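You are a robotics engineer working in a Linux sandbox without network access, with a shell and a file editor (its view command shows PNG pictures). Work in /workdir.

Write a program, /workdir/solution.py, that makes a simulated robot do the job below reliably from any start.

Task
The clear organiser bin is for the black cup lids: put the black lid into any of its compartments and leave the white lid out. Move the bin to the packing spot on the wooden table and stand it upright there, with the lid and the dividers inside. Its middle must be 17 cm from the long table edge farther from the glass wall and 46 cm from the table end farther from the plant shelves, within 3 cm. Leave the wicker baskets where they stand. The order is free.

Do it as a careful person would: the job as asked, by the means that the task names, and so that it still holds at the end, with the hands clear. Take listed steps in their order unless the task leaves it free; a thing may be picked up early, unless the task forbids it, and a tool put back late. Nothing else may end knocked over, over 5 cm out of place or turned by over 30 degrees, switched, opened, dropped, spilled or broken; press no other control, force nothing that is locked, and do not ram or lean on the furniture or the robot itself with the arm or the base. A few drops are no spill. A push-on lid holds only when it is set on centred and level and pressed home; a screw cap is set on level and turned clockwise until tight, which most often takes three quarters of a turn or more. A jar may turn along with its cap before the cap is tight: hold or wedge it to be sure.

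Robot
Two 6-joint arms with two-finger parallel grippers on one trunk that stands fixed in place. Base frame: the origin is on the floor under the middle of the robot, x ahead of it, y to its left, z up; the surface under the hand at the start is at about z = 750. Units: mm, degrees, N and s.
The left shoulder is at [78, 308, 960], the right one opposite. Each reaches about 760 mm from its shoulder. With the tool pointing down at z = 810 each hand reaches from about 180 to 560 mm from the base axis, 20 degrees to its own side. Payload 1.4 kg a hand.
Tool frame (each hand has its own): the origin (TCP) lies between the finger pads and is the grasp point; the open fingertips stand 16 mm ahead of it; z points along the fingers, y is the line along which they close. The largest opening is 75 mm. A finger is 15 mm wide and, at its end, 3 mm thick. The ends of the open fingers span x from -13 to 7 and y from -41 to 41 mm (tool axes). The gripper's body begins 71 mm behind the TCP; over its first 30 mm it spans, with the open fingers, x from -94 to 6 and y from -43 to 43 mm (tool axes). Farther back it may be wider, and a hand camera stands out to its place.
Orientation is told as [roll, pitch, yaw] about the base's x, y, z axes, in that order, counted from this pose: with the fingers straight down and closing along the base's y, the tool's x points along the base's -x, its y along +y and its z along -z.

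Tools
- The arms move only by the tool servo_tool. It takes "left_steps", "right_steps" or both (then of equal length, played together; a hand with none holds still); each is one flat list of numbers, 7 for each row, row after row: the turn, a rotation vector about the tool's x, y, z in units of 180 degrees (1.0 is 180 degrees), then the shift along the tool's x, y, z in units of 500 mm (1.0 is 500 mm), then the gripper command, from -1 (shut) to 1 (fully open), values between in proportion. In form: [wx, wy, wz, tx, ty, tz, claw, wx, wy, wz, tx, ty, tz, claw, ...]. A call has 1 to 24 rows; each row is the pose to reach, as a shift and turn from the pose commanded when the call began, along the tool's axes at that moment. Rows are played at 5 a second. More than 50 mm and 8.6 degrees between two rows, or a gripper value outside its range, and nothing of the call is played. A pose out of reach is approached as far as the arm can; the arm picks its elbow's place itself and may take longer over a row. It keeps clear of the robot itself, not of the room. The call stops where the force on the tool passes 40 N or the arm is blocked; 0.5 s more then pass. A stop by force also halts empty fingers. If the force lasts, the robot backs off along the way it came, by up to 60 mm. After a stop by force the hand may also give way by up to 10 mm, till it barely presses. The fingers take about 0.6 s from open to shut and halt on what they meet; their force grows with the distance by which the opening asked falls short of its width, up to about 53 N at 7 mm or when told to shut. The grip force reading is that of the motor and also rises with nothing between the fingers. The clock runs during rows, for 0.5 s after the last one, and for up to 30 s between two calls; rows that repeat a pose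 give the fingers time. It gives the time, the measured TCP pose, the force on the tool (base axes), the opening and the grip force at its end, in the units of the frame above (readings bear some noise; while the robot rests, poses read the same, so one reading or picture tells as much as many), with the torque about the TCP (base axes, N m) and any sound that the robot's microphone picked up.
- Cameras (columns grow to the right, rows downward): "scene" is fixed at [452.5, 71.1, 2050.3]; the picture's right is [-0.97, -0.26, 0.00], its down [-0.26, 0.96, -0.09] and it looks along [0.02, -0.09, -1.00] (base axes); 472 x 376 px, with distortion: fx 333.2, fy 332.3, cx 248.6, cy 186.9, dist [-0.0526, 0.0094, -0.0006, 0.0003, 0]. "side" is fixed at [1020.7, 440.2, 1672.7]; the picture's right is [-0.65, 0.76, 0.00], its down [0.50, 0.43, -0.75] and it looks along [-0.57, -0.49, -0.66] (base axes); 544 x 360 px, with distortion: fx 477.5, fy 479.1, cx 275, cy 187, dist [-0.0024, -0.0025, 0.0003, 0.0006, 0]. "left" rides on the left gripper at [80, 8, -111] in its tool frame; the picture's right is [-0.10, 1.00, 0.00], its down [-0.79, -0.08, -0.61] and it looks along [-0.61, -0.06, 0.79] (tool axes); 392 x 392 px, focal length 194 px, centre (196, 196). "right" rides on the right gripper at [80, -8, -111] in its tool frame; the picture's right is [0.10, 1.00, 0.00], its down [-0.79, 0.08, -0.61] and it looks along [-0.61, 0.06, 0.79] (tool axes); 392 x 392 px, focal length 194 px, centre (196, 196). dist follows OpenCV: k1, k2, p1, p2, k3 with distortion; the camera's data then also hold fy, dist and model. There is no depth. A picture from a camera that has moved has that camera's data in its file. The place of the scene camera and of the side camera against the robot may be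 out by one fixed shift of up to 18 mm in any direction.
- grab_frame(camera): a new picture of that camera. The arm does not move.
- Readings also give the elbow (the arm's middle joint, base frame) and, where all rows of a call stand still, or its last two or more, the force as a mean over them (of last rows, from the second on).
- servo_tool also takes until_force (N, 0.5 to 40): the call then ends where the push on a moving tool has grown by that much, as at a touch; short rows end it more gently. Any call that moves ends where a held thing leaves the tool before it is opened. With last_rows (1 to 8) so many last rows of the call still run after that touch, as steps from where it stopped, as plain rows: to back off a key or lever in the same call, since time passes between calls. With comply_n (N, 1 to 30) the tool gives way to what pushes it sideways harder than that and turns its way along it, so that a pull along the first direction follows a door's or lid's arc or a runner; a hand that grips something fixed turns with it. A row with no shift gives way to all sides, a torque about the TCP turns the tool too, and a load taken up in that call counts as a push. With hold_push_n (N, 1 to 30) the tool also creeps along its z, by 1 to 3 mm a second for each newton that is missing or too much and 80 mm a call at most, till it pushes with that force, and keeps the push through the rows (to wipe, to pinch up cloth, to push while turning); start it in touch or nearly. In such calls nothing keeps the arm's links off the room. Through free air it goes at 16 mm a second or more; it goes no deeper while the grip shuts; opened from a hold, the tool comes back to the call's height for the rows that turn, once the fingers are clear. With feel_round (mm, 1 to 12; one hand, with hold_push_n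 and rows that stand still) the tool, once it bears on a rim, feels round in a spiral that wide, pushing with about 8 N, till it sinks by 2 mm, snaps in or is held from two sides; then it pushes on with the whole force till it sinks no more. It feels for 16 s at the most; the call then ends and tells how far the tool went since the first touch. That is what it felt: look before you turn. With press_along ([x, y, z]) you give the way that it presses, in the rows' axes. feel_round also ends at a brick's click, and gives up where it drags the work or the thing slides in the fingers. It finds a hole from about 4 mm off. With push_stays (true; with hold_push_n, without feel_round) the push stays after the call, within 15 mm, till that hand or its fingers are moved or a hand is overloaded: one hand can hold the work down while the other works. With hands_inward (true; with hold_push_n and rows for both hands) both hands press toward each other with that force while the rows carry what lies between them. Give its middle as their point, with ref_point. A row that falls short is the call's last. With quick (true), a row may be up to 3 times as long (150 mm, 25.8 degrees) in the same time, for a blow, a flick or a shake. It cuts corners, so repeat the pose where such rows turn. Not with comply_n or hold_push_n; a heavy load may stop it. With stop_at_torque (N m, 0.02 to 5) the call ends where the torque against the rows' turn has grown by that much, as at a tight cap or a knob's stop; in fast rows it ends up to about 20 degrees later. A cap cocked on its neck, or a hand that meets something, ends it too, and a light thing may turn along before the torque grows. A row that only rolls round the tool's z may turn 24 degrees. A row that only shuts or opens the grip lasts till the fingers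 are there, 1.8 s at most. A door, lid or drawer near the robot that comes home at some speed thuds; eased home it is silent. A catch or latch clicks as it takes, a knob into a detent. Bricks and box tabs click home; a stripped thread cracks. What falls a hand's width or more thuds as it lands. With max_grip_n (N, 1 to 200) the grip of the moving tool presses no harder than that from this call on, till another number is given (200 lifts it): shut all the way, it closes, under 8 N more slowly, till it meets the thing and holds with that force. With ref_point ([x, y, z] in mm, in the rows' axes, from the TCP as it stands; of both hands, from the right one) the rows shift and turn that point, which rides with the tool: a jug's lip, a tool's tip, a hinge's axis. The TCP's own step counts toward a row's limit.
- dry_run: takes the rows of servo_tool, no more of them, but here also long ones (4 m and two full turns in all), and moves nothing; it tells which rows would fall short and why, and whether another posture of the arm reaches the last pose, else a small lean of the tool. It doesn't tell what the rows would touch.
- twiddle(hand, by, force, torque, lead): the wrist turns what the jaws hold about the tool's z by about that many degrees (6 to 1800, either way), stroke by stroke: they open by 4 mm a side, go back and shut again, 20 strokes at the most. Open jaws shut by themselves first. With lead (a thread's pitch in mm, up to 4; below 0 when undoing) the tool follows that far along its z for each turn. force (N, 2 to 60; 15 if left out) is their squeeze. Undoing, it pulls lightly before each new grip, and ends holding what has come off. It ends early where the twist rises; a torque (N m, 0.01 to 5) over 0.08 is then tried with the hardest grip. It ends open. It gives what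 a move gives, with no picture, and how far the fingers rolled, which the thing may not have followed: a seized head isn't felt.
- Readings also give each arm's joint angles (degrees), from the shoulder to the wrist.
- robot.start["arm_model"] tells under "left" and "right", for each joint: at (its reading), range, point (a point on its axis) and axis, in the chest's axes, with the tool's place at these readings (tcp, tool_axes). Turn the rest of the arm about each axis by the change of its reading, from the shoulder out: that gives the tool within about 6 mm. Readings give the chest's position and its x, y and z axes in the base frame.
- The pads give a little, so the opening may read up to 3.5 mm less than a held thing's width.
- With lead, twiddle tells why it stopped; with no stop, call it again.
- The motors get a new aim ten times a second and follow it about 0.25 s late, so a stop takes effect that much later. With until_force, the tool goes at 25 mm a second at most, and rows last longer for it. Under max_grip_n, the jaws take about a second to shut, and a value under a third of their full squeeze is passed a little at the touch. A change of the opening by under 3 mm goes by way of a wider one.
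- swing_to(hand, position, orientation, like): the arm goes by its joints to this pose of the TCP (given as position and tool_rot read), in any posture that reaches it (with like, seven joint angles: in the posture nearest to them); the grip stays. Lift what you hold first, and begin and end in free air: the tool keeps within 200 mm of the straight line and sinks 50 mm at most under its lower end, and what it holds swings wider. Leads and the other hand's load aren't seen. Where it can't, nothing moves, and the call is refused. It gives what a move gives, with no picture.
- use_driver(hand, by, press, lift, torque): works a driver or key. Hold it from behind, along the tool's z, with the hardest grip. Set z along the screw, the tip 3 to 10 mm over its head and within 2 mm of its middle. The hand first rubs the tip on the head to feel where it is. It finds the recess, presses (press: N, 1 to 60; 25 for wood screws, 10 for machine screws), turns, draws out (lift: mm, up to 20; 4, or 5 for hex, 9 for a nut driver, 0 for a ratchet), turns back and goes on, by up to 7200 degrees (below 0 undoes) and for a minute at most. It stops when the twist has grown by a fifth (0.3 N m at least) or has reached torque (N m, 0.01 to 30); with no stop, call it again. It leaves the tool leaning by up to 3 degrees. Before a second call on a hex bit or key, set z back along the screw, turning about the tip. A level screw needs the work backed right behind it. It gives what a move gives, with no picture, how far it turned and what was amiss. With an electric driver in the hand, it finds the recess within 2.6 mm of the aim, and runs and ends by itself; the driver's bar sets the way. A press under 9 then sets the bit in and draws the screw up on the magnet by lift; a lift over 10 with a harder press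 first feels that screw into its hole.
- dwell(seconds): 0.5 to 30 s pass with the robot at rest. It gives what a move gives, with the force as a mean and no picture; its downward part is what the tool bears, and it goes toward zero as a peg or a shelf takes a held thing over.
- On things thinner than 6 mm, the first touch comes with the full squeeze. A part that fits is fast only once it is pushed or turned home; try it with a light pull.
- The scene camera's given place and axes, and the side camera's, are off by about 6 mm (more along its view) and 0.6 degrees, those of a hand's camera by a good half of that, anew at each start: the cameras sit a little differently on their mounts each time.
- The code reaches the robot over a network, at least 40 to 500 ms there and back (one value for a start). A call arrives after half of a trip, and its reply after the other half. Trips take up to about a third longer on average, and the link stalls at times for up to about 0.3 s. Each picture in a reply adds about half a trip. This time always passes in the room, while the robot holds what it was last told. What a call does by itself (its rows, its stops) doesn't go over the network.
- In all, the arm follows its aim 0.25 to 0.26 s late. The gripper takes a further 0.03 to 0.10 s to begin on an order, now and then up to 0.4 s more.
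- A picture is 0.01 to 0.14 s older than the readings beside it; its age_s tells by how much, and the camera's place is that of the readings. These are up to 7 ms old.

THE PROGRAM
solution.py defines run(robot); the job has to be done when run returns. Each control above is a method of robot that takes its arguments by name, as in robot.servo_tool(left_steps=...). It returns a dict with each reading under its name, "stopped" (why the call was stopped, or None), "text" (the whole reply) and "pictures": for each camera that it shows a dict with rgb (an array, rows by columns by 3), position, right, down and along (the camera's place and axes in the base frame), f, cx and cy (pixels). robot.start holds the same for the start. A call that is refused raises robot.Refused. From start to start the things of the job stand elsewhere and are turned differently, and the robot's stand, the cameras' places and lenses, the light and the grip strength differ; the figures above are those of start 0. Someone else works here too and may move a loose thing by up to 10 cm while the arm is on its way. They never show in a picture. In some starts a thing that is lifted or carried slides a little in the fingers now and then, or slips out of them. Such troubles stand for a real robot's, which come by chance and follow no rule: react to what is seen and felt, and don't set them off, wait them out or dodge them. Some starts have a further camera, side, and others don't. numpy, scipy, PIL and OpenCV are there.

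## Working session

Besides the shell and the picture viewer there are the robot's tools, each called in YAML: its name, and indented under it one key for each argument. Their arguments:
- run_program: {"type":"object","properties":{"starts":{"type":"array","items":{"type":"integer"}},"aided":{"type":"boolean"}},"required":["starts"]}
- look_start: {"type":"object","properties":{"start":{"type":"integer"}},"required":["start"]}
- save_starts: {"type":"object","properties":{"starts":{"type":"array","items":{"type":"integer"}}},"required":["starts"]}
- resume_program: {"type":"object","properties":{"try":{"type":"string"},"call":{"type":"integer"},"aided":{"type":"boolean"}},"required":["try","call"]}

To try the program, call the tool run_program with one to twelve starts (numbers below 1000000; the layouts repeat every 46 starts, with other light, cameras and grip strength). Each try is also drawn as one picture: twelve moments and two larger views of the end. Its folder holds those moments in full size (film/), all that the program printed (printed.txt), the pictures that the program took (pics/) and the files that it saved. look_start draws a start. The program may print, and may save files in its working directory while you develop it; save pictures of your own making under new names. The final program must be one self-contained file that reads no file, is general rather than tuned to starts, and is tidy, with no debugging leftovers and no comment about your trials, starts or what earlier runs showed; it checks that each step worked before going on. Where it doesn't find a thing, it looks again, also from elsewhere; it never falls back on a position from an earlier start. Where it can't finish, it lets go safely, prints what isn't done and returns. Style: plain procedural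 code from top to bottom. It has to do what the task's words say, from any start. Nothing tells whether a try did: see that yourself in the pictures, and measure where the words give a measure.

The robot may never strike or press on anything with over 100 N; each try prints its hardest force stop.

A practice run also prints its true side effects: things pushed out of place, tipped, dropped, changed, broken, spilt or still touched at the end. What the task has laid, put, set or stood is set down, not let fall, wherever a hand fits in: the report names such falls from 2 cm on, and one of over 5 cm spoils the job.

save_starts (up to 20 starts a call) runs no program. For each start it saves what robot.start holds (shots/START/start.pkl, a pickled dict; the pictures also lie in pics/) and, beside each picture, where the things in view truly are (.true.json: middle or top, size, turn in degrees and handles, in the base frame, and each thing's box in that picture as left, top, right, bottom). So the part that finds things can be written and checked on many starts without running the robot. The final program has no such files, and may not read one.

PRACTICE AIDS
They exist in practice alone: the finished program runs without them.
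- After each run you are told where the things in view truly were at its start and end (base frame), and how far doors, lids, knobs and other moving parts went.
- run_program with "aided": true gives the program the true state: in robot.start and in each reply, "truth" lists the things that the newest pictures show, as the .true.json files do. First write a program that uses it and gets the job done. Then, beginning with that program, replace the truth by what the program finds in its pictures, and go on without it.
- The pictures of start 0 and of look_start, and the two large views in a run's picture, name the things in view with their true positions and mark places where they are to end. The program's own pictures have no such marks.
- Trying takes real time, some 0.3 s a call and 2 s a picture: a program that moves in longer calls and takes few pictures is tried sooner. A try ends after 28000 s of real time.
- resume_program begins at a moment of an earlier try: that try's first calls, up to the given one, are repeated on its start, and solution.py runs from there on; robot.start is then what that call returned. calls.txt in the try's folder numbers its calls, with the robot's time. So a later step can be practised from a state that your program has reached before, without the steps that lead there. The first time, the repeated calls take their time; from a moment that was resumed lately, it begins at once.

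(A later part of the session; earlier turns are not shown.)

run_program:
  starts: [3,9,12,29]
  aided: true

```text
start 3: the program ran to its end; ended at 121 s after 50 calls; force stops 0; side effects: none; picture: runs/009_start3/film.png
truly, at the start (base frame, mm): cup lid middle [620.0, 170.0, 863.0], turned -90.0 degrees; clear organiser bin middle [524.0, -177.0, 838.0], turned -90.0 degrees; wooden table top [720.0, 0.0, 750.0], turned -90.0 degrees; short divider middle [522.0, -237.0, 818.0], turned 0.0 degrees; long divider middle [519.0, -177.0, 818.0], turned -90.0 degrees; short divider middle [522.0, -117.0, 818.0], turned 0.0 degrees; cup lid middle [470.0, 557.0, 759.0], turned -90.0 degrees; large basket lid middle [700.0, 250.0, 849.0], turned -90.0 degrees; large lidded basket middle [700.0, 250.0, 797.0], turned -90.0 degrees
truly, at the end (base frame, mm): cup lid middle [620.0, 170.0, 863.0], turned -90.0 degrees; clear organiser bin middle [524.0, -177.0, 838.0], turned -90.0 degrees; wooden table top [720.0, 0.0, 750.0], turned -90.0 degrees; long divider middle [519.0, -177.0, 818.0], turned -90.0 degrees; short divider middle [522.0, -237.0, 818.0], turned 0.0 degrees; short divider middle [522.0, -117.0, 818.0], turned 0.0 degrees; cup lid middle [470.0, 557.0, 759.0], turned -90.0 degrees
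2.7] [-0.1  0.4  0.1]
 31 74s swing right 23 p [136.6, -589.4, 1018.1] F [2.5, -5.5, 3.1] open 73.2 0.0 q [-75   3  92  70  90   0]  
        err [-1.   0.2 -1.9] [0.3 0.5 0.4]
    32 find_bin [ 505.7 -179.8  750.4    0.     0.     0.1]
    32 find_lid [598.1 164.7 860.    0.    0.   -0.1]
 33 82s swing right 23 p [383.4, -180.0, 984.3] F [-1.4, 0.1, 1.6] open 60.5 0.1 q [ 30   7  97  62  97 -60]  
        err [-0.4  0.   3.9] [ 0.5 -0.2 -0.2]
    34 find_bin [ 514.3 -191.8  736.3   -0.4    3.1   -2.8]
 35 84s move right 4 p [398.7, -185.8, 875.7] F [-1.1, 1.1, 1.4] open 60.5 0.0 q [ 26  25  98  55  91 -62]  
        err [-1.1 -1.   3. ] [ 0.2 -0.2 -0.2]
    36 find_bin None
Setback: the right hand does not see the bin
 37 86s move right 6 p [399.6, -186.2, 997.8] F [-4.0, -2.3, -4.3] open 60.5 0.0 q [ 25  22  74  82  91 -62]  
        err [ 0.9 -0.4 -2.2] [-0.2  0.3 -0. ]
 38 92s swing right 23 p [136.9, -592.1, 1019.8] F [1.4, -3.1, 2.9] open 75.2 0.0 q [-75   3  91  71  90   0]  
        err [-0.7 -2.5 -0.2] [0.3 0.5 0.4]
    39 find_bin [ 505.6 -179.8  750.5    0.     0.     0.1]
    39 find_lid [598.1 164.7 860.    0.    0.   -0.1]
 40 101s swing right 23 p [385.0, -178.8, 982.1] F [1.6, 1.6, 1.8] open 60.3 0.1 q [ 30   8  97  62  97 -60]  
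        err [1.3 1.2 1.5] [ 0.6 -0.  -0.2]
    41 find_bin [ 514.3 -191.8  736.5   -0.4    3.1   -2.8]
 42 103s move right 4 p [396.2, -183.2, 869.8] F [-7.2, -3.3, -1.3] open 60.3 0.1 q [ 26  26  98  55  91 -61]  
        err [-3.5  1.6 -3.1] [-0.1  0.5  0. ]
    43 find_bin [524.4 -73.  737.4  -1.3   3.3  -3.6]
Setback: the bin has moved
 44 105s move right 6 p [397.1, -183.1, 1004.3] F [-4.4, -1.6, -3.1] open 60.3 0.0 q [ 26  23  72  85  91 -61]  
        err [0.9 0.1 4.3] [0.  0.1 0.1]
 45 110s swing right 23 p [138.8, -590.2, 1017.2] F [0.5, 0.5, -0.8] open 74.3 0.1 q [-75   3  92  70  90   0]  
        err [ 1.2 -0.6 -2.8] [0.3 0.5 0.3]
    46 find_bin [ 505.7 -179.8  750.4    0.     0.     0.1]
    46 find_lid [598.1 164.7 860.    0.    0.   -0.1]
 47 119s swing right 23 p [381.0, -180.2, 981.7] F [-2.4, -1.4, -0.4] open 60.3 0.1 q [ 30   7  98  62  97 -60]  
        err [-2.7 -0.2  1.2] [ 0.4  0.2 -0.2]
    48 find_bin [ 514.4 -191.8  736.6   -0.4    3.1   -2.8]
 49 121s move right 4 p [396.5, -186.2, 872.7] F [-5.1, -2.6, -1.2] open 60.3 0.0 q [ 26  25  98  56  92 -62]  
        err [-3.3 -1.2 -0.2] [-0.5  0.5 -0.1]
    50 find_bin [524.8 -74.  738.   -1.1   2.8  -3.5]
Setback: the bin has moved
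Not done.

start 9: the program ran to its end; ended at 108 s after 49 calls; force stops 0; side effects: none; picture: runs/009_start9/film.png
truly, at the start (base frame, mm): cup lid middle [212.0, 594.0, 863.0], turned -45.0 degrees; clear organiser bin middle [587.0, 8.0, 838.0], turned -45.0 degrees; wooden table top [403.0, 544.0, 750.0], turned -45.0 degrees; short divider middle [544.0, 49.0, 818.0], turned 45.0 degrees; long divider middle [584.0, 4.0, 818.0], turned -45.0 degrees; short divider middle [629.0, -36.0, 818.0], turned 45.0 degrees; large basket lid middle [212.0, 707.0, 849.0], turned -45.0 degrees
truly, at the end (base frame, mm): cup lid middle [212.0, 594.0, 863.0], turned -45.0 degrees; clear organiser bin middle [380.0, 177.0, 838.0], turned -47.0 degrees; wooden table top [403.0, 544.0, 750.0], turned -45.0 degrees; large basket lid middle [212.0, 707.0, 849.0], turned -45.0 degrees; cup lid middle [28.0, 566.0, 759.0], turned -45.0 degrees; large lidded basket middle [212.0, 707.0, 797.0], turned -45.0 degrees; short divider middle [338.0, 220.0, 818.0], turned 43.0 degrees
0.   43.8]
 34 64s let_go_of_bin right 2 p [281.3, 101.0, 824.9] F [-0.8, -1.8, -0.8] open 2.8 53.6 q [ 56  40  87  47  89 100]  
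 35 66s set_fingers right 4 p [281.4, 100.8, 824.9] F [-0.7, -0.6, 0.5] open 39.4 0.0 q [ 55  40  87  47  89 100]  
 36 68s move right 4 p [277.9, 93.8, 878.8] F [0.4, -0.3, -2.4] open 39.4 0.1 q [ 55  35  82  57  89 100]  
        err [-0.4 -1.3 -5.7] [-0.6  0.3 -0.1]
 37 69s move right 5 p [276.8, 91.0, 996.7] F [0.1, -0.7, -2.2] open 39.4 0.1 q [ 55  23  75  66  89 100]  
        err [-1.1 -2.8 -3.3] [-0.3  0.  -0.2]
 38 74s swing right 17 p [324.3, -447.3, 1021.1] F [4.2, -1.5, 1.7] open 72.9 0.0 q [-29   3  91  71  90   0]  
        err [ 2.2 -1.2  1.1] [ 0.2  0.1 -0.3]
    39 find_bin [353.4 184.1 751.1  -0.    0.   43.7]
    39 find_lid [178.6 594.3 860.    0.    0.   46.1]
 40 81s swing left 21 p [146.6, 519.8, 998.2] F [-0.3, 1.6, 1.3] open 74.9 0.2 q [-54 -34 132  54  96 -79]  
        err [ 0.5 -1.4 -0.4] [-0.3 -0.4  0.3]
    shift [-7.  -0.9  3.4] 0.96
    41 find_lid [203.2 590.1 860.    0.    0.   46.1]
    41 fit_lid [212.8 595.1 844.5  -1.2   1.6  46.1]
    41 find_cover_edge None
Setback: the left hand does not see the basket's edge
 42 87s swing left 21 p [-90.6, 556.5, 1019.0] F [3.1, -4.7, -4.2] open 74.9 0.0 q [-120    2   93   70   90    0]  
        err [ 3.1 -1.2 -1. ] [ 0.1  0.4 -0.6]
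    43 find_bin [353.4 184.  751.   -0.    0.   43.7]
    43 find_lid [179.2 594.6 860.    0.    0.   46.1]
 44 94s swing left 21 p [148.0, 521.3, 999.5] F [0.0, 3.7, 3.6] open 74.9 0.1 q [-54 -34 131  54  96 -79]  
        err [ 1.2 -0.2  0.9] [-0.2 -0.5  0.2]
    shift [-7.  -0.9  3.4] 0.96
    45 find_lid [203.1 589.4 860.    0.    0.   46.1]
    45 fit_lid [212.6 595.  844.1  -1.4   1.4  46.1]
    45 find_cover_edge None
Setback: the left hand does not see the basket's edge
 46 100s swing left 21 p [-93.0, 556.3, 1018.4] F [3.1, -3.1, -4.4] open 74.9 0.1 q [-121    2   93   70   90    0]  
        err [ 0.7 -1.4 -1.6] [ 0.   0.1 -0.4]
    47 find_bin [353.4 184.  751.   -0.    0.   43.8]
    47 find_lid [178.6 594.3 860.    0.    0.   46.1]
 48 108s swing left 21 p [146.6, 520.8, 998.1] F [1.5, 0.5, 2.9] open 74.9 0.1 q [-54 -34 132  54  96 -79]  
        err [ 0.5 -0.4 -0.5] [-0.3 -0.4  0.2]
    shift [-7.  -0.9  3.4] 0.96
    49 find_lid [203.  590.  860.    0.    0.   46.1]
    49 fit_lid [212.9 595.1 843.8  -1.3   1.5  46.1]
    49 find_cover_edge None
Setback: the left hand does not see the basket's edge
Not done.

start 12: the program ran to its end; ended at 106 s after 41 calls; force stops 0; side effects: none; picture: runs/009_start12/film.png
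truly, at the start (base frame, mm): cup lid middle [520.0, 220.0, 863.0], turned -90.0 degrees; clear organiser bin middle [595.0, -125.0, 838.0], turned -90.0 degrees; wooden table top [620.0, 50.0, 750.0], turned -90.0 degrees; large basket lid middle [600.0, 300.0, 849.0], turned -90.0 degrees; large lidded basket middle [600.0, 300.0, 797.0], turned -90.0 degrees; short divider middle [593.0, -185.0, 818.0], turned 0.0 degrees; long divider middle [590.0, -125.0, 818.0], turned -90.0 degrees; cup lid middle [370.0, 566.0, 759.0], turned -90.0 degrees; short divider middle [593.0, -65.0, 818.0], turned 0.0 degrees
truly, at the end (base frame, mm): cup lid middle [520.0, 220.0, 863.0], turned -90.0 degrees; clear organiser bin middle [352.0, -192.0, 838.0], turned -89.0 degrees; wooden table top [620.0, 50.0, 750.0], turned -90.0 degrees; large basket lid middle [600.0, 300.0, 849.0], turned -90.0 degrees; large lidded basket middle [600.0, 300.0, 797.0], turned -90.0 degrees; short divider middle [351.0, -132.0, 818.0], turned 0.0 degrees
0]  
        err [ 0.6 -0.4 -0.3] [ 0.2  0.3 -0.3]
    27 find_bin [ 333.1 -181.6  754.6   -0.     0.1    0.9]
    27 find_lid [498.5 229.6 870.    0.    0.    0.1]
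 28 65s swing left 24 p [419.0, 227.1, 1008.2] F [3.3, -1.4, 2.3] open 74.9 0.1 q [ 23  -1 106  47 101 -70]  
        err [ 0.5 -2.3 -0.4] [-0.2  0.4  0.1]
    shift [-0.3 -1.   4.6] 0.96
    29 find_lid [518.7 222.3 840.    0.    0.    0.1]
    29 fit_lid [521.4 218.9 833.5   0.8   2.2   0.1]
    29 find_cover_edge None
Setback: the left hand does not see the basket's edge
 30 70s swing left 24 p [136.7, 587.2, 1021.8] F [-1.1, -5.2, -3.7] open 74.9 0.1 q [-75   2  92  71  90   0]  
        err [-0.5 -2.9  1.8] [ 0.1  0.3 -0.5]
    31 find_bin [ 333.1 -181.6  754.6   -0.     0.1    0.9]
    31 find_lid [498.4 229.7 870.    0.    0.    0.1]
 32 78s swing left 24 p [417.0, 232.1, 1007.9] F [3.4, -1.9, 2.8] open 74.9 0.2 q [ 22  -2 107  48 101 -70]  
        err [-1.4  2.6 -0.7] [-0.2  0.6  0.2]
    shift [-0.3 -1.   4.6] 0.96
    33 find_lid [512.2 225.1 850.    0.    0.    0.1]
    33 fit_lid [521.1 218.9 834.6   0.7   2.5   0.1]
    33 find_cover_edge None
Setback: the left hand does not see the basket's edge
 34 84s swing left 24 p [135.2, 588.9, 1020.3] F [-0.8, -1.3, -1.8] open 74.9 0.2 q [-75   2  93  70  90   0]  
        err [-2.  -1.2  0.3] [ 0.3  0.4 -0.3]
    35 find_bin [ 333.1 -181.6  754.6   -0.     0.1    0.9]
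    35 find_lid [498.5 229.6 870.    0.    0.    0.1]
 36 92s swing left 24 p [419.6, 227.9, 1007.8] F [3.1, -1.5, 2.5] open 74.9 0.1 q [ 23  -1 106  47 101 -70]  
        err [ 1.1 -1.5 -0.8] [-0.3  0.4  0.1]
    shift [-0.3 -1.   4.6] 0.96
    37 find_lid [512.7 225.7 850.    0.    0.    0.1]
    37 fit_lid [521.4 219.  833.4   0.9   2.5   0.1]
    37 find_cover_edge None
Setback: the left hand does not see the basket's edge
 38 98s swing left 24 p [136.2, 589.4, 1020.0] F [-0.8, -2.9, -3.2] open 74.9 0.2 q [-75   2  93  70  90   0]  
        err [-1.  -0.7  0. ] [ 0.4  0.2 -0.4]
    39 find_bin [ 333.1 -181.5  754.7   -0.     0.1    0.9]
    39 find_lid [498.5 229.6 870.    0.    0.    0.1]
 40 106s swing left 24 p [417.0, 227.3, 1006.2] F [3.2, -2.0, 1.4] open 74.9 0.0 q [ 23  -2 107  47 101 -69]  
        err [-1.5 -2.1 -2.4] [-0.1  0.5  0.4]
    shift [-0.3 -1.   4.6] 0.96
    41 find_lid [513.3 226.3 850.    0.    0.    0.1]
    41 fit_lid [521.6 219.4 833.5   0.9   2.1   0.1]
    41 find_cover_edge None
Setback: the left hand does not see the basket's edge
Not done.

start 29: the program crashed; ended at 40 s after 23 calls; force stops 0; side effects: organiser is still touched; picture: runs/009_start29/film.png
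truly, at the start (base frame, mm): cup lid middle [177.0, 559.0, 863.0], turned -45.0 degrees; clear organiser bin middle [571.0, 29.0, 838.0], turned -45.0 degrees; wooden table top [368.0, 509.0, 750.0], turned -45.0 degrees; short divider middle [527.0, 70.0, 818.0], turned 45.0 degrees; long divider middle [567.0, 25.0, 818.0], turned -45.0 degrees; short divider middle [612.0, -15.0, 818.0], turned 45.0 degrees; large basket lid middle [177.0, 672.0, 849.0], turned -45.0 degrees; cup lid middle [25.0, 498.0, 759.0], turned -45.0 degrees; large lidded basket middle [177.0, 672.0, 797.0], turned -45.0 degrees
truly, at the end (base frame, mm): cup lid middle [177.0, 559.0, 863.0], turned -45.0 degrees; clear organiser bin middle [369.0, 125.0, 838.0], turned -55.0 degrees; wooden table top [368.0, 509.0, 750.0], turned -45.0 degrees; long divider middle [365.0, 123.0, 818.0], turned -55.0 degrees; short divider middle [402.0, 75.0, 818.0], turned 35.0 degrees; short divider middle [333.0, 173.0, 818.0], turned 35.0 degrees; cup lid middle [25.0, 498.0, 759.0], turned -45.0 degrees; large basket lid middle [177.0, 672.0, 849.0], turned -45.0 degrees; large lidded basket middle [177.0, 672.0, 797.0], turned -45.0 degrees
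03]  
        err [-0.3  1.   2.4] [ 0.2 -0.3 -0.1]
 14 29s set_fingers right 4 p [487.4, -58.3, 821.9] F [-0.2, -0.2, 1.4] open 2.7 53.2 q [  34   48   73   54   89 -103]  
      TRUE clear organiser bin [569.0, 28.0, 838.0] yaw -45.0 tilt 0 [750.0, 926.0]
    15 find_bin [595.4  29.1 750.9  -0.   -0.   45.2]
 16 34s slide_bin right 17 p [286.7, 51.4, 826.7] F [7.6, -0.4, -0.1] open 2.9 53.0 q [ 64  38  91  47  94 -70]  
      TRUE clear organiser bin [377.0, 127.0, 838.0] yaw -49.0 tilt 0 [750.0, 926.0]
    17 find_bin [402.3 129.4 751.9  -0.   -0.1  40.9]
 18 36s slide_bin right 3 p [278.2, 49.4, 827.1] F [8.1, -12.5, 0.1] open 2.9 52.9 q [ 67  39  89  50  98 -65]  
      TRUE clear organiser bin [374.0, 120.0, 838.0] yaw -51.0 tilt 0 [750.0, 926.0]
    19 find_bin [399.1 122.1 751.4  -0.   -0.1  38.6]
 20 38s slide_bin right 3 p [268.4, 61.0, 828.2] F [11.3, -10.3, 0.9] open 2.9 52.2 q [ 69  43  83  54 101 -59]  
      TRUE clear organiser bin [369.0, 125.0, 838.0] yaw -55.0 tilt 0 [750.0, 926.0]
    21 find_bin [394.7 127.3 751.7  -0.   -0.   35.3]
 22 39s slide_bin right 2 p [268.1, 61.3, 828.1] F [10.1, -13.4, 1.1] open 2.9 53.1 q [ 69  43  82  55 101 -59]  
Traceback (most recent call last):
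  File "solution.py", line 809, in run
    _run(Spy(robot))
    ~~~~^^^^^^^^^^^^
  File "solution.py", line 749, in run
    slide_bin(bot, box, spot)
    ~~~~~~~~~^^^^^^^^^^^^^^^^
  File "solution.py", line 603, in slide_bin
    let_go_of_bin(bot)
    ~~~~~~~~~~~~~^^^^^
  File "solution.py", line 607, in let_go_of_bin
    play(bot, 'right', [tool_pose(bot, 'right')] * 2)
    ~~~~^^^^^^^^^^^^^^^^^^^^^^^^^^^^^^^^^^^^^^^^^^^^^
  File "solution.py", line 180, in play
    bot.reading = bot.robot.servo_tool(**{hand + '_steps': [float(value) for value in rows]}, **options)
                  ~~~~~~~~~~~~~~~~~~~~^^^^^^^^^^^^^^^^^^^^^^^^^^^^^^^^^^^^^^^^^^^^^^^^^^^^^^^^^^^^^^^^^^
  File "solution.py", line 787, in servo_tool
    rep = s.r.servo_tool(**kw); D.n += 1; h = 'left' if 'left_steps' in kw else 'right'
Refused: row 1 steps farther than a row can; nothing moved
```

```bash
cd /workdir && wc -l main.py tail.py && cat mk.sh && sed -n 1,330p main.py
```

```text
  766 main.py
   43 tail.py
  809 total
#!/bin/bash
cat main.py tail.py "$@" > solution.py
"""Stands the organiser bin on the packing spot and puts the black cup lid into it.

The right hand pinches the bin's low front wall and slides the bin over the table. The lid is wider than
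the gripper opens, so the left hand pinches it where it overhangs what it lies on.

Lengths are in mm, angles in degrees. A tool pose is a pair (position, axes). The place of a thing is
[x, y, z, tilt about x, tilt about y, yaw]. The table's x runs away from the robot, towards the glass
wall, and its y to the left, towards the plant shelves.
"""
from types import SimpleNamespace

import cv2
import numpy as np
from scipy.spatial.transform import Rotation

TABLE_Z = 750.0
SPOT = (170.0, 460.0, 0.0)          # from the table's near right corner
EDGE_ROUNDING = 5.0                 # the table reaches this far beyond the border seen from above

# The bin's bright edges from the middle of its foot, left half; the low wall is at -x.
BIN_EDGES = [
    [(123.5, 0, 176), (123.5, 167, 176), (115, 188, 176), (94, 196.5, 176), (-48, 196.5, 176), (-69, 196, 169),
     (-93, 194, 146), (-112.5, 189, 116), (-123.5, 172, 74), (-123.5, 0, 74)],
    [(-5, 0, 131), (-5, 185, 131)],
    [(111, 60, 131), (-41, 60, 131), (-72, 60, 129), (-100, 60, 113), (-118, 60, 85)]]
# Their straight, level stretches: middle, axis along which they run, length.
BIN_BARS = [((123.5, 0, 176), 1, 320), ((-123.5, 0, 74), 1, 340), ((-5, 0, 131), 1, 360),
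            ((25, 196.5, 176), 0, 140), ((25, -196.5, 176), 0, 140), ((30, 60, 131), 0, 160), ((30, -60, 131), 0, 160)]
BIN_FLOOR = 4.0

LID_RADIUS = 46.7
LID_HEIGHT = 18.5
LID_PROFILE = [(LID_RADIUS, 0), (45, 8), (38.5, LID_HEIGHT)]
COVER_THICKNESS = 8.0

FULL_OPENING = 75.0
FINGERTIP = 16.0
# Outlines of the open fingertips as the left hand's camera sees them, in the tool's axes.
FINGER_OUTLINES = [
    [(6, -48.2, -13.1), (6, -44.5, 4.4), (6, -42, 16.3), (6, -38.2, 16.3), (-1, -37.5, 13.6), (-3.2, -37.5, 12.7),
     (-10.3, -37.5, 5.7)],
    [(-15.1, 37.5, 2.6), (-7.3, 37.5, 12.2), (-2.1, 37.5, 16.5), (6, 38.2, 16.3), (6, 41.3, 16.3), (6, 43.7, 2.4),
     (6, 45.9, -8.5), (6, 52.7, -25.1)]]
JOINTS = [0, 1, 3, 4, 5, 6]         # the entries of a joint reading that move
JOINT_LAG = np.array([0.2, 0.38, 0.37, 0.3, 0.25, 0.22])
TOOL_DOWN = np.diag([-1.0, 1.0, -1.0])
SIDES = {'left': 1, 'right': -1}
VIEW_AXES = ('right', 'down', 'along')


class Setback(Exception):
    """A step did not work; the job goes on from a fresh look."""


# ---------------------------------------------------------------- geometry

def turn(vector):
    return cv2.Rodrigues(np.radians(np.array(vector, float)))[0]


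def turn_vector(axes):
    return np.degrees(Rotation.from_matrix(axes).as_rotvec())


def yawed(angle):
    return turn([0, 0, angle])


def tool_axes(azimuth, pitch, roll=0):
    """Axes of a tool that points `pitch` below level. With a roll of 90 one finger is above the other."""
    return yawed(azimuth) @ turn([0, pitch - 90, 0]) @ TOOL_DOWN @ yawed(roll)


def axes_of(place):
    return turn([place[3], place[4], 0]) @ yawed(place[5])


def to_base(place, points):
    return place[:3] + np.asarray(points, float) @ axes_of(place).T


def to_local(place, points):
    return (np.asarray(points, float) - place[:3]) @ axes_of(place)


def pose_at(place, point, azimuth, pitch, roll=0):
    return to_base(place, point), axes_of(place) @ tool_axes(azimuth, pitch, roll)


def raised(pose, height):
    return pose[0] + [0, 0, height], pose[1]


def backed(pose, distance):
    return pose[0] - distance * pose[1][:, 2], pose[1]


def points_along(lines, step):
    """Evenly spaced points on polylines, and the directions there."""
    points, directions = [], []
    for line in lines:
        for a, b in zip(np.array(line, float), np.array(line[1:], float)):
            length = np.linalg.norm(b - a)
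            count = max(1, round(length / step))
            points += [a + (b - a) * (k + 0.5) / count for k in range(count)]
            directions += [(b - a) / length] * count
    return np.array(points), np.array(directions)


# ---------------------------------------------------------------- arms

def connect(robot):
    bot = SimpleNamespace(robot=robot, reading=robot.start, aim={}, opening={}, mount={}, table_yaw=0.0,
                          camera_shift={name: np.zeros(3) for name in ('left', 'right', 'scene')}, finger_match=0.0)
    for hand in SIDES:
        position, axes = bot.aim[hand] = tool_pose(bot, hand)
        bot.opening[hand] = FULL_OPENING
        picture = robot.start['pictures'][hand]
        bot.mount[hand] = dict(picture, position=(picture['position'] - position) @ axes,
                               **{name: picture[name] @ axes for name in VIEW_AXES})
    return bot


def tool_pose(bot, hand):
    axes = Rotation.from_euler('xyz', bot.reading[hand + '_tool_rot'], degrees=True).as_matrix() @ TOOL_DOWN
    return np.array(bot.reading[hand + '_position'], float), axes


def arm_chain(bot, hand, angles):
    """The tool's pose at these joint angles, and a point on each joint's axis with its direction."""
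    model = bot.robot.start['arm_model'][hand]
    axes, origin = np.eye(3), np.array(bot.robot.start['chest position'], float)
    points, directions = [], []
    for angle, joint in zip(angles, JOINTS):
        point, direction = np.array(model['point'][joint]), np.array(model['axis'][joint])
        points.append(axes @ point + origin)
        directions.append(axes @ direction)
        step = turn(direction * (angle - model['at'][joint]))
        origin, axes = origin + axes @ (point - step @ point), axes @ step
    pose = axes @ model['tcp'] + origin, axes @ np.array(model['tool_axes']).T
    return pose, np.array(points), np.array(directions)


def solve_arm(bot, hand, pose):
    """Joint angles for a pose and their least distance from a limit, which is -1 for a pose out of reach."""
    low, high = np.array(bot.robot.start['arm_model'][hand]['range'])[JOINTS].T
    angles = np.array(bot.reading[hand + '_joint angles'])[JOINTS]
    for _ in range(50):
        (position, axes), points, directions = arm_chain(bot, hand, angles)
        error = np.r_[pose[0] - position, 200 * np.radians(turn_vector(pose[1] @ axes.T))]
        if np.linalg.norm(error) < 0.05:
            return angles, min((angles - low).min(), (high - angles).min())
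        jacobian = np.vstack([np.cross(directions, position - points).T, 200 * directions.T])
        step = np.degrees(np.linalg.solve(jacobian.T @ jacobian + 20 * np.eye(6), jacobian.T @ error))
        angles = np.clip(angles + step * min(1, 20 / np.abs(step).max()), low, high)
    return angles, -1


def reachable(bot, hand, poses, margin=4):
    return all(solve_arm(bot, hand, pose)[1] >= margin for pose in poses)


def first_reachable(bot, hand, poses, purpose):
    for pose in poses:
        if reachable(bot, hand, [pose]):
            return pose
    raise Setback(f'the {hand} hand cannot reach {purpose}')


def play(bot, hand, poses, opening=None, **options):
    """Sends one row for each pose, while the fingers go evenly to `opening`."""
    last = bot.opening[hand] if opening is None else opening
    openings = np.linspace(bot.opening[hand], last, len(poses) + 1)[1:]
    for first in range(0, len(poses), 24):
        position, axes = bot.aim[hand]
        rows = []
        for pose, width in zip(poses[first:first + 24], openings[first:]):
            rows += [*turn_vector(axes.T @ pose[1]) / 180, *(pose[0] - position) @ axes / 500,
                     2 * width / FULL_OPENING - 1]
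        bot.reading = bot.robot.servo_tool(**{hand + '_steps': [float(value) for value in rows]}, **options)
        bot.aim[hand], bot.opening[hand] = pose, width
        if bot.reading['stopped']:
            bot.aim[hand] = tool_pose(bot, hand)
            raise Setback(f'the {hand} hand stopped: {bot.reading["stopped"]}')


def straight(start, end, stride):
    rotation = turn_vector(start[1].T @ end[1])
    count = int(max(1, np.ceil(np.linalg.norm(end[0] - start[0]) / stride), np.ceil(np.linalg.norm(rotation) / 7.5)))
    return [(start[0] + (end[0] - start[0]) * k / count, start[1] @ turn(rotation * k / count))
            for k in range(1, count + 1)]


def led(bot, hand, pose):
    """The pose to command so that the joints, which stop short by their friction, come to rest at `pose`."""
    now, goal = solve_arm(bot, hand, tool_pose(bot, hand))[0], solve_arm(bot, hand, pose)[0]
    plain = arm_chain(bot, hand, goal)[0]
    ahead = arm_chain(bot, hand, goal + JOINT_LAG * np.clip((goal - now) / 0.2, -1, 1))[0]
    return pose[0] + ahead[0] - plain[0], ahead[1] @ plain[1].T @ pose[1]


def move(bot, hand, pose, stride=35, opening=None, **options):
    """Moves the tool along a straight line, by `stride` in each row."""
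    if not reachable(bot, hand, [pose], 0):
        raise Setback(f'a pose is out of reach of the {hand} hand')
    play(bot, hand, straight(bot.aim[hand], led(bot, hand, pose), stride), opening, **options)


def swing(bot, hand, pose, opening=None):
    """Moves through free air by turning all joints evenly."""
    start, goal = solve_arm(bot, hand, bot.aim[hand])[0], solve_arm(bot, hand, pose)[0]
    count = 2
    while True:
        poses = [arm_chain(bot, hand, angles)[0] for angles in np.linspace(start, goal, count)]
        if all(len(straight(a, b, 42)) == 1 for a, b in zip(poses, poses[1:])):
            break
        count += 1
    play(bot, hand, straight(bot.aim[hand], poses[0], 42)[:-1] + poses, opening)


def set_fingers(bot, hand, opening, **options):
    """Opens or shuts the fingers in place and gives the opening that they come to."""
    bot.opening[hand] = opening
    play(bot, hand, [bot.aim[hand]] * 4, **options)
    return bot.reading[hand + '_opening']


def rise(bot, hand, height=1000.0):
    """Lifts the hand straight up, leaning the tool outwards where the wrist needs it."""
    position, axes = tool_pose(bot, hand)
    if position[2] < height - 20:
        outwards = position - arm_chain(bot, hand, np.zeros(6))[1][0]
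        hinge = np.array([outwards[1], -outwards[0], 0]) / np.hypot(*outwards[:2])
        poses = [(np.r_[position[:2], height], turn(hinge * lean) @ axes) for lean in (0, 10, 20, 30, -10, -20, -30)]
        move(bot, hand, first_reachable(bot, hand, poses, 'a place above the things'), 25)


def park(bot, hand):
    """Brings the hand up and to its own side, out of the scene camera's way."""
    azimuth = bot.table_yaw + 75 * SIDES[hand]
    shoulder = arm_chain(bot, hand, np.zeros(6))[1][0]
    pose = np.r_[shoulder[:2], 1020] + yawed(azimuth) @ [300, 0, 0], tool_axes(azimuth, 75)
    if np.linalg.norm(pose[0] - tool_pose(bot, hand)[0]) > 30:
        rise(bot, hand)
        swing(bot, hand, pose, FULL_OPENING)


# ---------------------------------------------------------------- pictures

def project(picture, points):
    offset = np.asarray(points, float) - picture['position']
    depth = offset @ picture['along']
    depth = np.where(depth > 1, depth, np.nan)
    x, y = offset @ picture['right'] / depth, offset @ picture['down'] / depth
    if 'dist' in picture:
        k1, k2, p1, p2, k3 = picture['dist']
        r2 = x * x + y * y
        radial = 1 + r2 * (k1 + r2 * (k2 + r2 * k3))
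        x, y = (x * radial + 2 * p1 * x * y + p2 * (r2 + 2 * x * x),
                y * radial + 2 * p2 * x * y + p1 * (r2 + 2 * y * y))
    return np.stack([picture['cx'] + picture['f'] * x, picture['cy'] + picture.get('fy', picture['f']) * y], -1)


def on_level(picture, pixels, z):
    """Where the rays of these pixels meet the height z."""
    matrix = np.array([[picture['f'], 0, picture['cx']], [0, picture.get('fy', picture['f']), picture['cy']], [0, 0, 1]])
    flat = cv2.undistortPoints(np.float64(pixels).reshape(-1, 1, 2), matrix, np.float64(picture.get('dist', [0] * 5)))
    rays = flat[:, :, 0] * picture['right'] + flat[:, :, 1] * picture['down'] + picture['along']
    return picture['position'] + rays * (z - picture['position'][2]) / np.minimum(rays[:, 2:], -1e-3)


def hand_mask(mount, opening):
    """The pixels of a hand's camera that the gripper itself covers."""
    finger = np.array([(7, 0, 17), (7, 5, 17), (-4, 0, 17), (-16, 0, 3), (-50, 0, -55), (7, 0, -72), (7, 29, -62),
                       (7, 29, -72)]) + [0, opening / 2, 0]
    body = [(x, y, z) for x in (7, -94) for y in (-52, 52) for z in (-66, -130)]
    mask = np.zeros(mount['rgb'].shape[:2], np.uint8)
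    for part in (finger, finger * [1, -1, 1], body):
        cv2.fillConvexPoly(mask, cv2.convexHull(np.int32(project(mount, part))), 1)
    return cv2.dilate(mask, np.ones((7, 7))) > 0


def look(bot, camera):
    """A new picture, with the camera's place corrected and with `hidden` marking what the gripper covers."""
    picture = bot.robot.grab_frame(camera=camera)['pictures'][camera]
    if camera == 'scene':
        return dict(picture, position=picture['position'] + bot.camera_shift[camera],
                    hidden=np.zeros(picture['rgb'].shape[:2], bool))
    if camera == 'left' and bot.opening[camera] == FULL_OPENING:
        calibrate_on_fingers(bot, picture)
    mount = dict(bot.mount[camera], position=bot.mount[camera]['position'] + bot.camera_shift[camera])
    return dict(picture, position=picture['position'] + tool_pose(bot, camera)[1] @ bot.camera_shift[camera],
                hidden=hand_mask(mount, bot.reading[camera + '_opening']))


def shade(picture, channel):
    """The logarithm of one colour, so that contrasts do not depend on the light; NaN where hidden."""
    image = np.log(cv2.GaussianBlur(picture['rgb'][..., channel].astype(np.float32), (0, 0), 0.7) + 25)
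    return np.where(picture.get('hidden', False), np.float32(np.nan), image)


def sample(image, pixels):
    table = np.nan_to_num(pixels, nan=-99).astype(np.float32).reshape(-1, pixels.shape[-2], 2)
    values = cv2.remap(image, table, None, cv2.INTER_LINEAR, borderMode=cv2.BORDER_CONSTANT, borderValue=np.nan)
    return values.reshape(pixels.shape[:-1])


def across(directions):
    return directions[..., ::-1] * [1, -1] / np.linalg.norm(directions, axis=-1, keepdims=True)


def fit_outline(outline, response, guess, spread, reaches, least):
    """Moves a model onto the edges of a picture.

    outline(values) gives the model's pixels and their normals, response(pixels, normals) tells how much the
    picture looks like the edge there, and `spread` how far each value may be from its guess. Gives the values,
    and for each point whether it lies on an edge and whether it is in view.
    """
    guess = np.array(guess, float)
    values, stiffness = guess.copy(), 1 / np.square(spread)
    for reach in reaches:
        pixels, normals = outline(values)
        offsets = np.arange(-reach, reach + 0.01, 0.25)
        strength = response(pixels[:, None] + offsets[:, None] * normals[:, None], normals[:, None])
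        in_view = np.isfinite(strength[:, len(offsets) // 2])
        strength = np.nan_to_num(strength) * (1 - 0.3 * (offsets / reach) ** 2)
        found, gaps = in_view & (strength.max(1) > least), offsets[strength.argmax(1)]
        jacobian = np.nan_to_num([np.sum((outline(values + step)[0] - pixels) * normals, 1) / 0.01
                                  for step in 0.01 * np.eye(len(values))]).T
        change = np.zeros(len(values))
```

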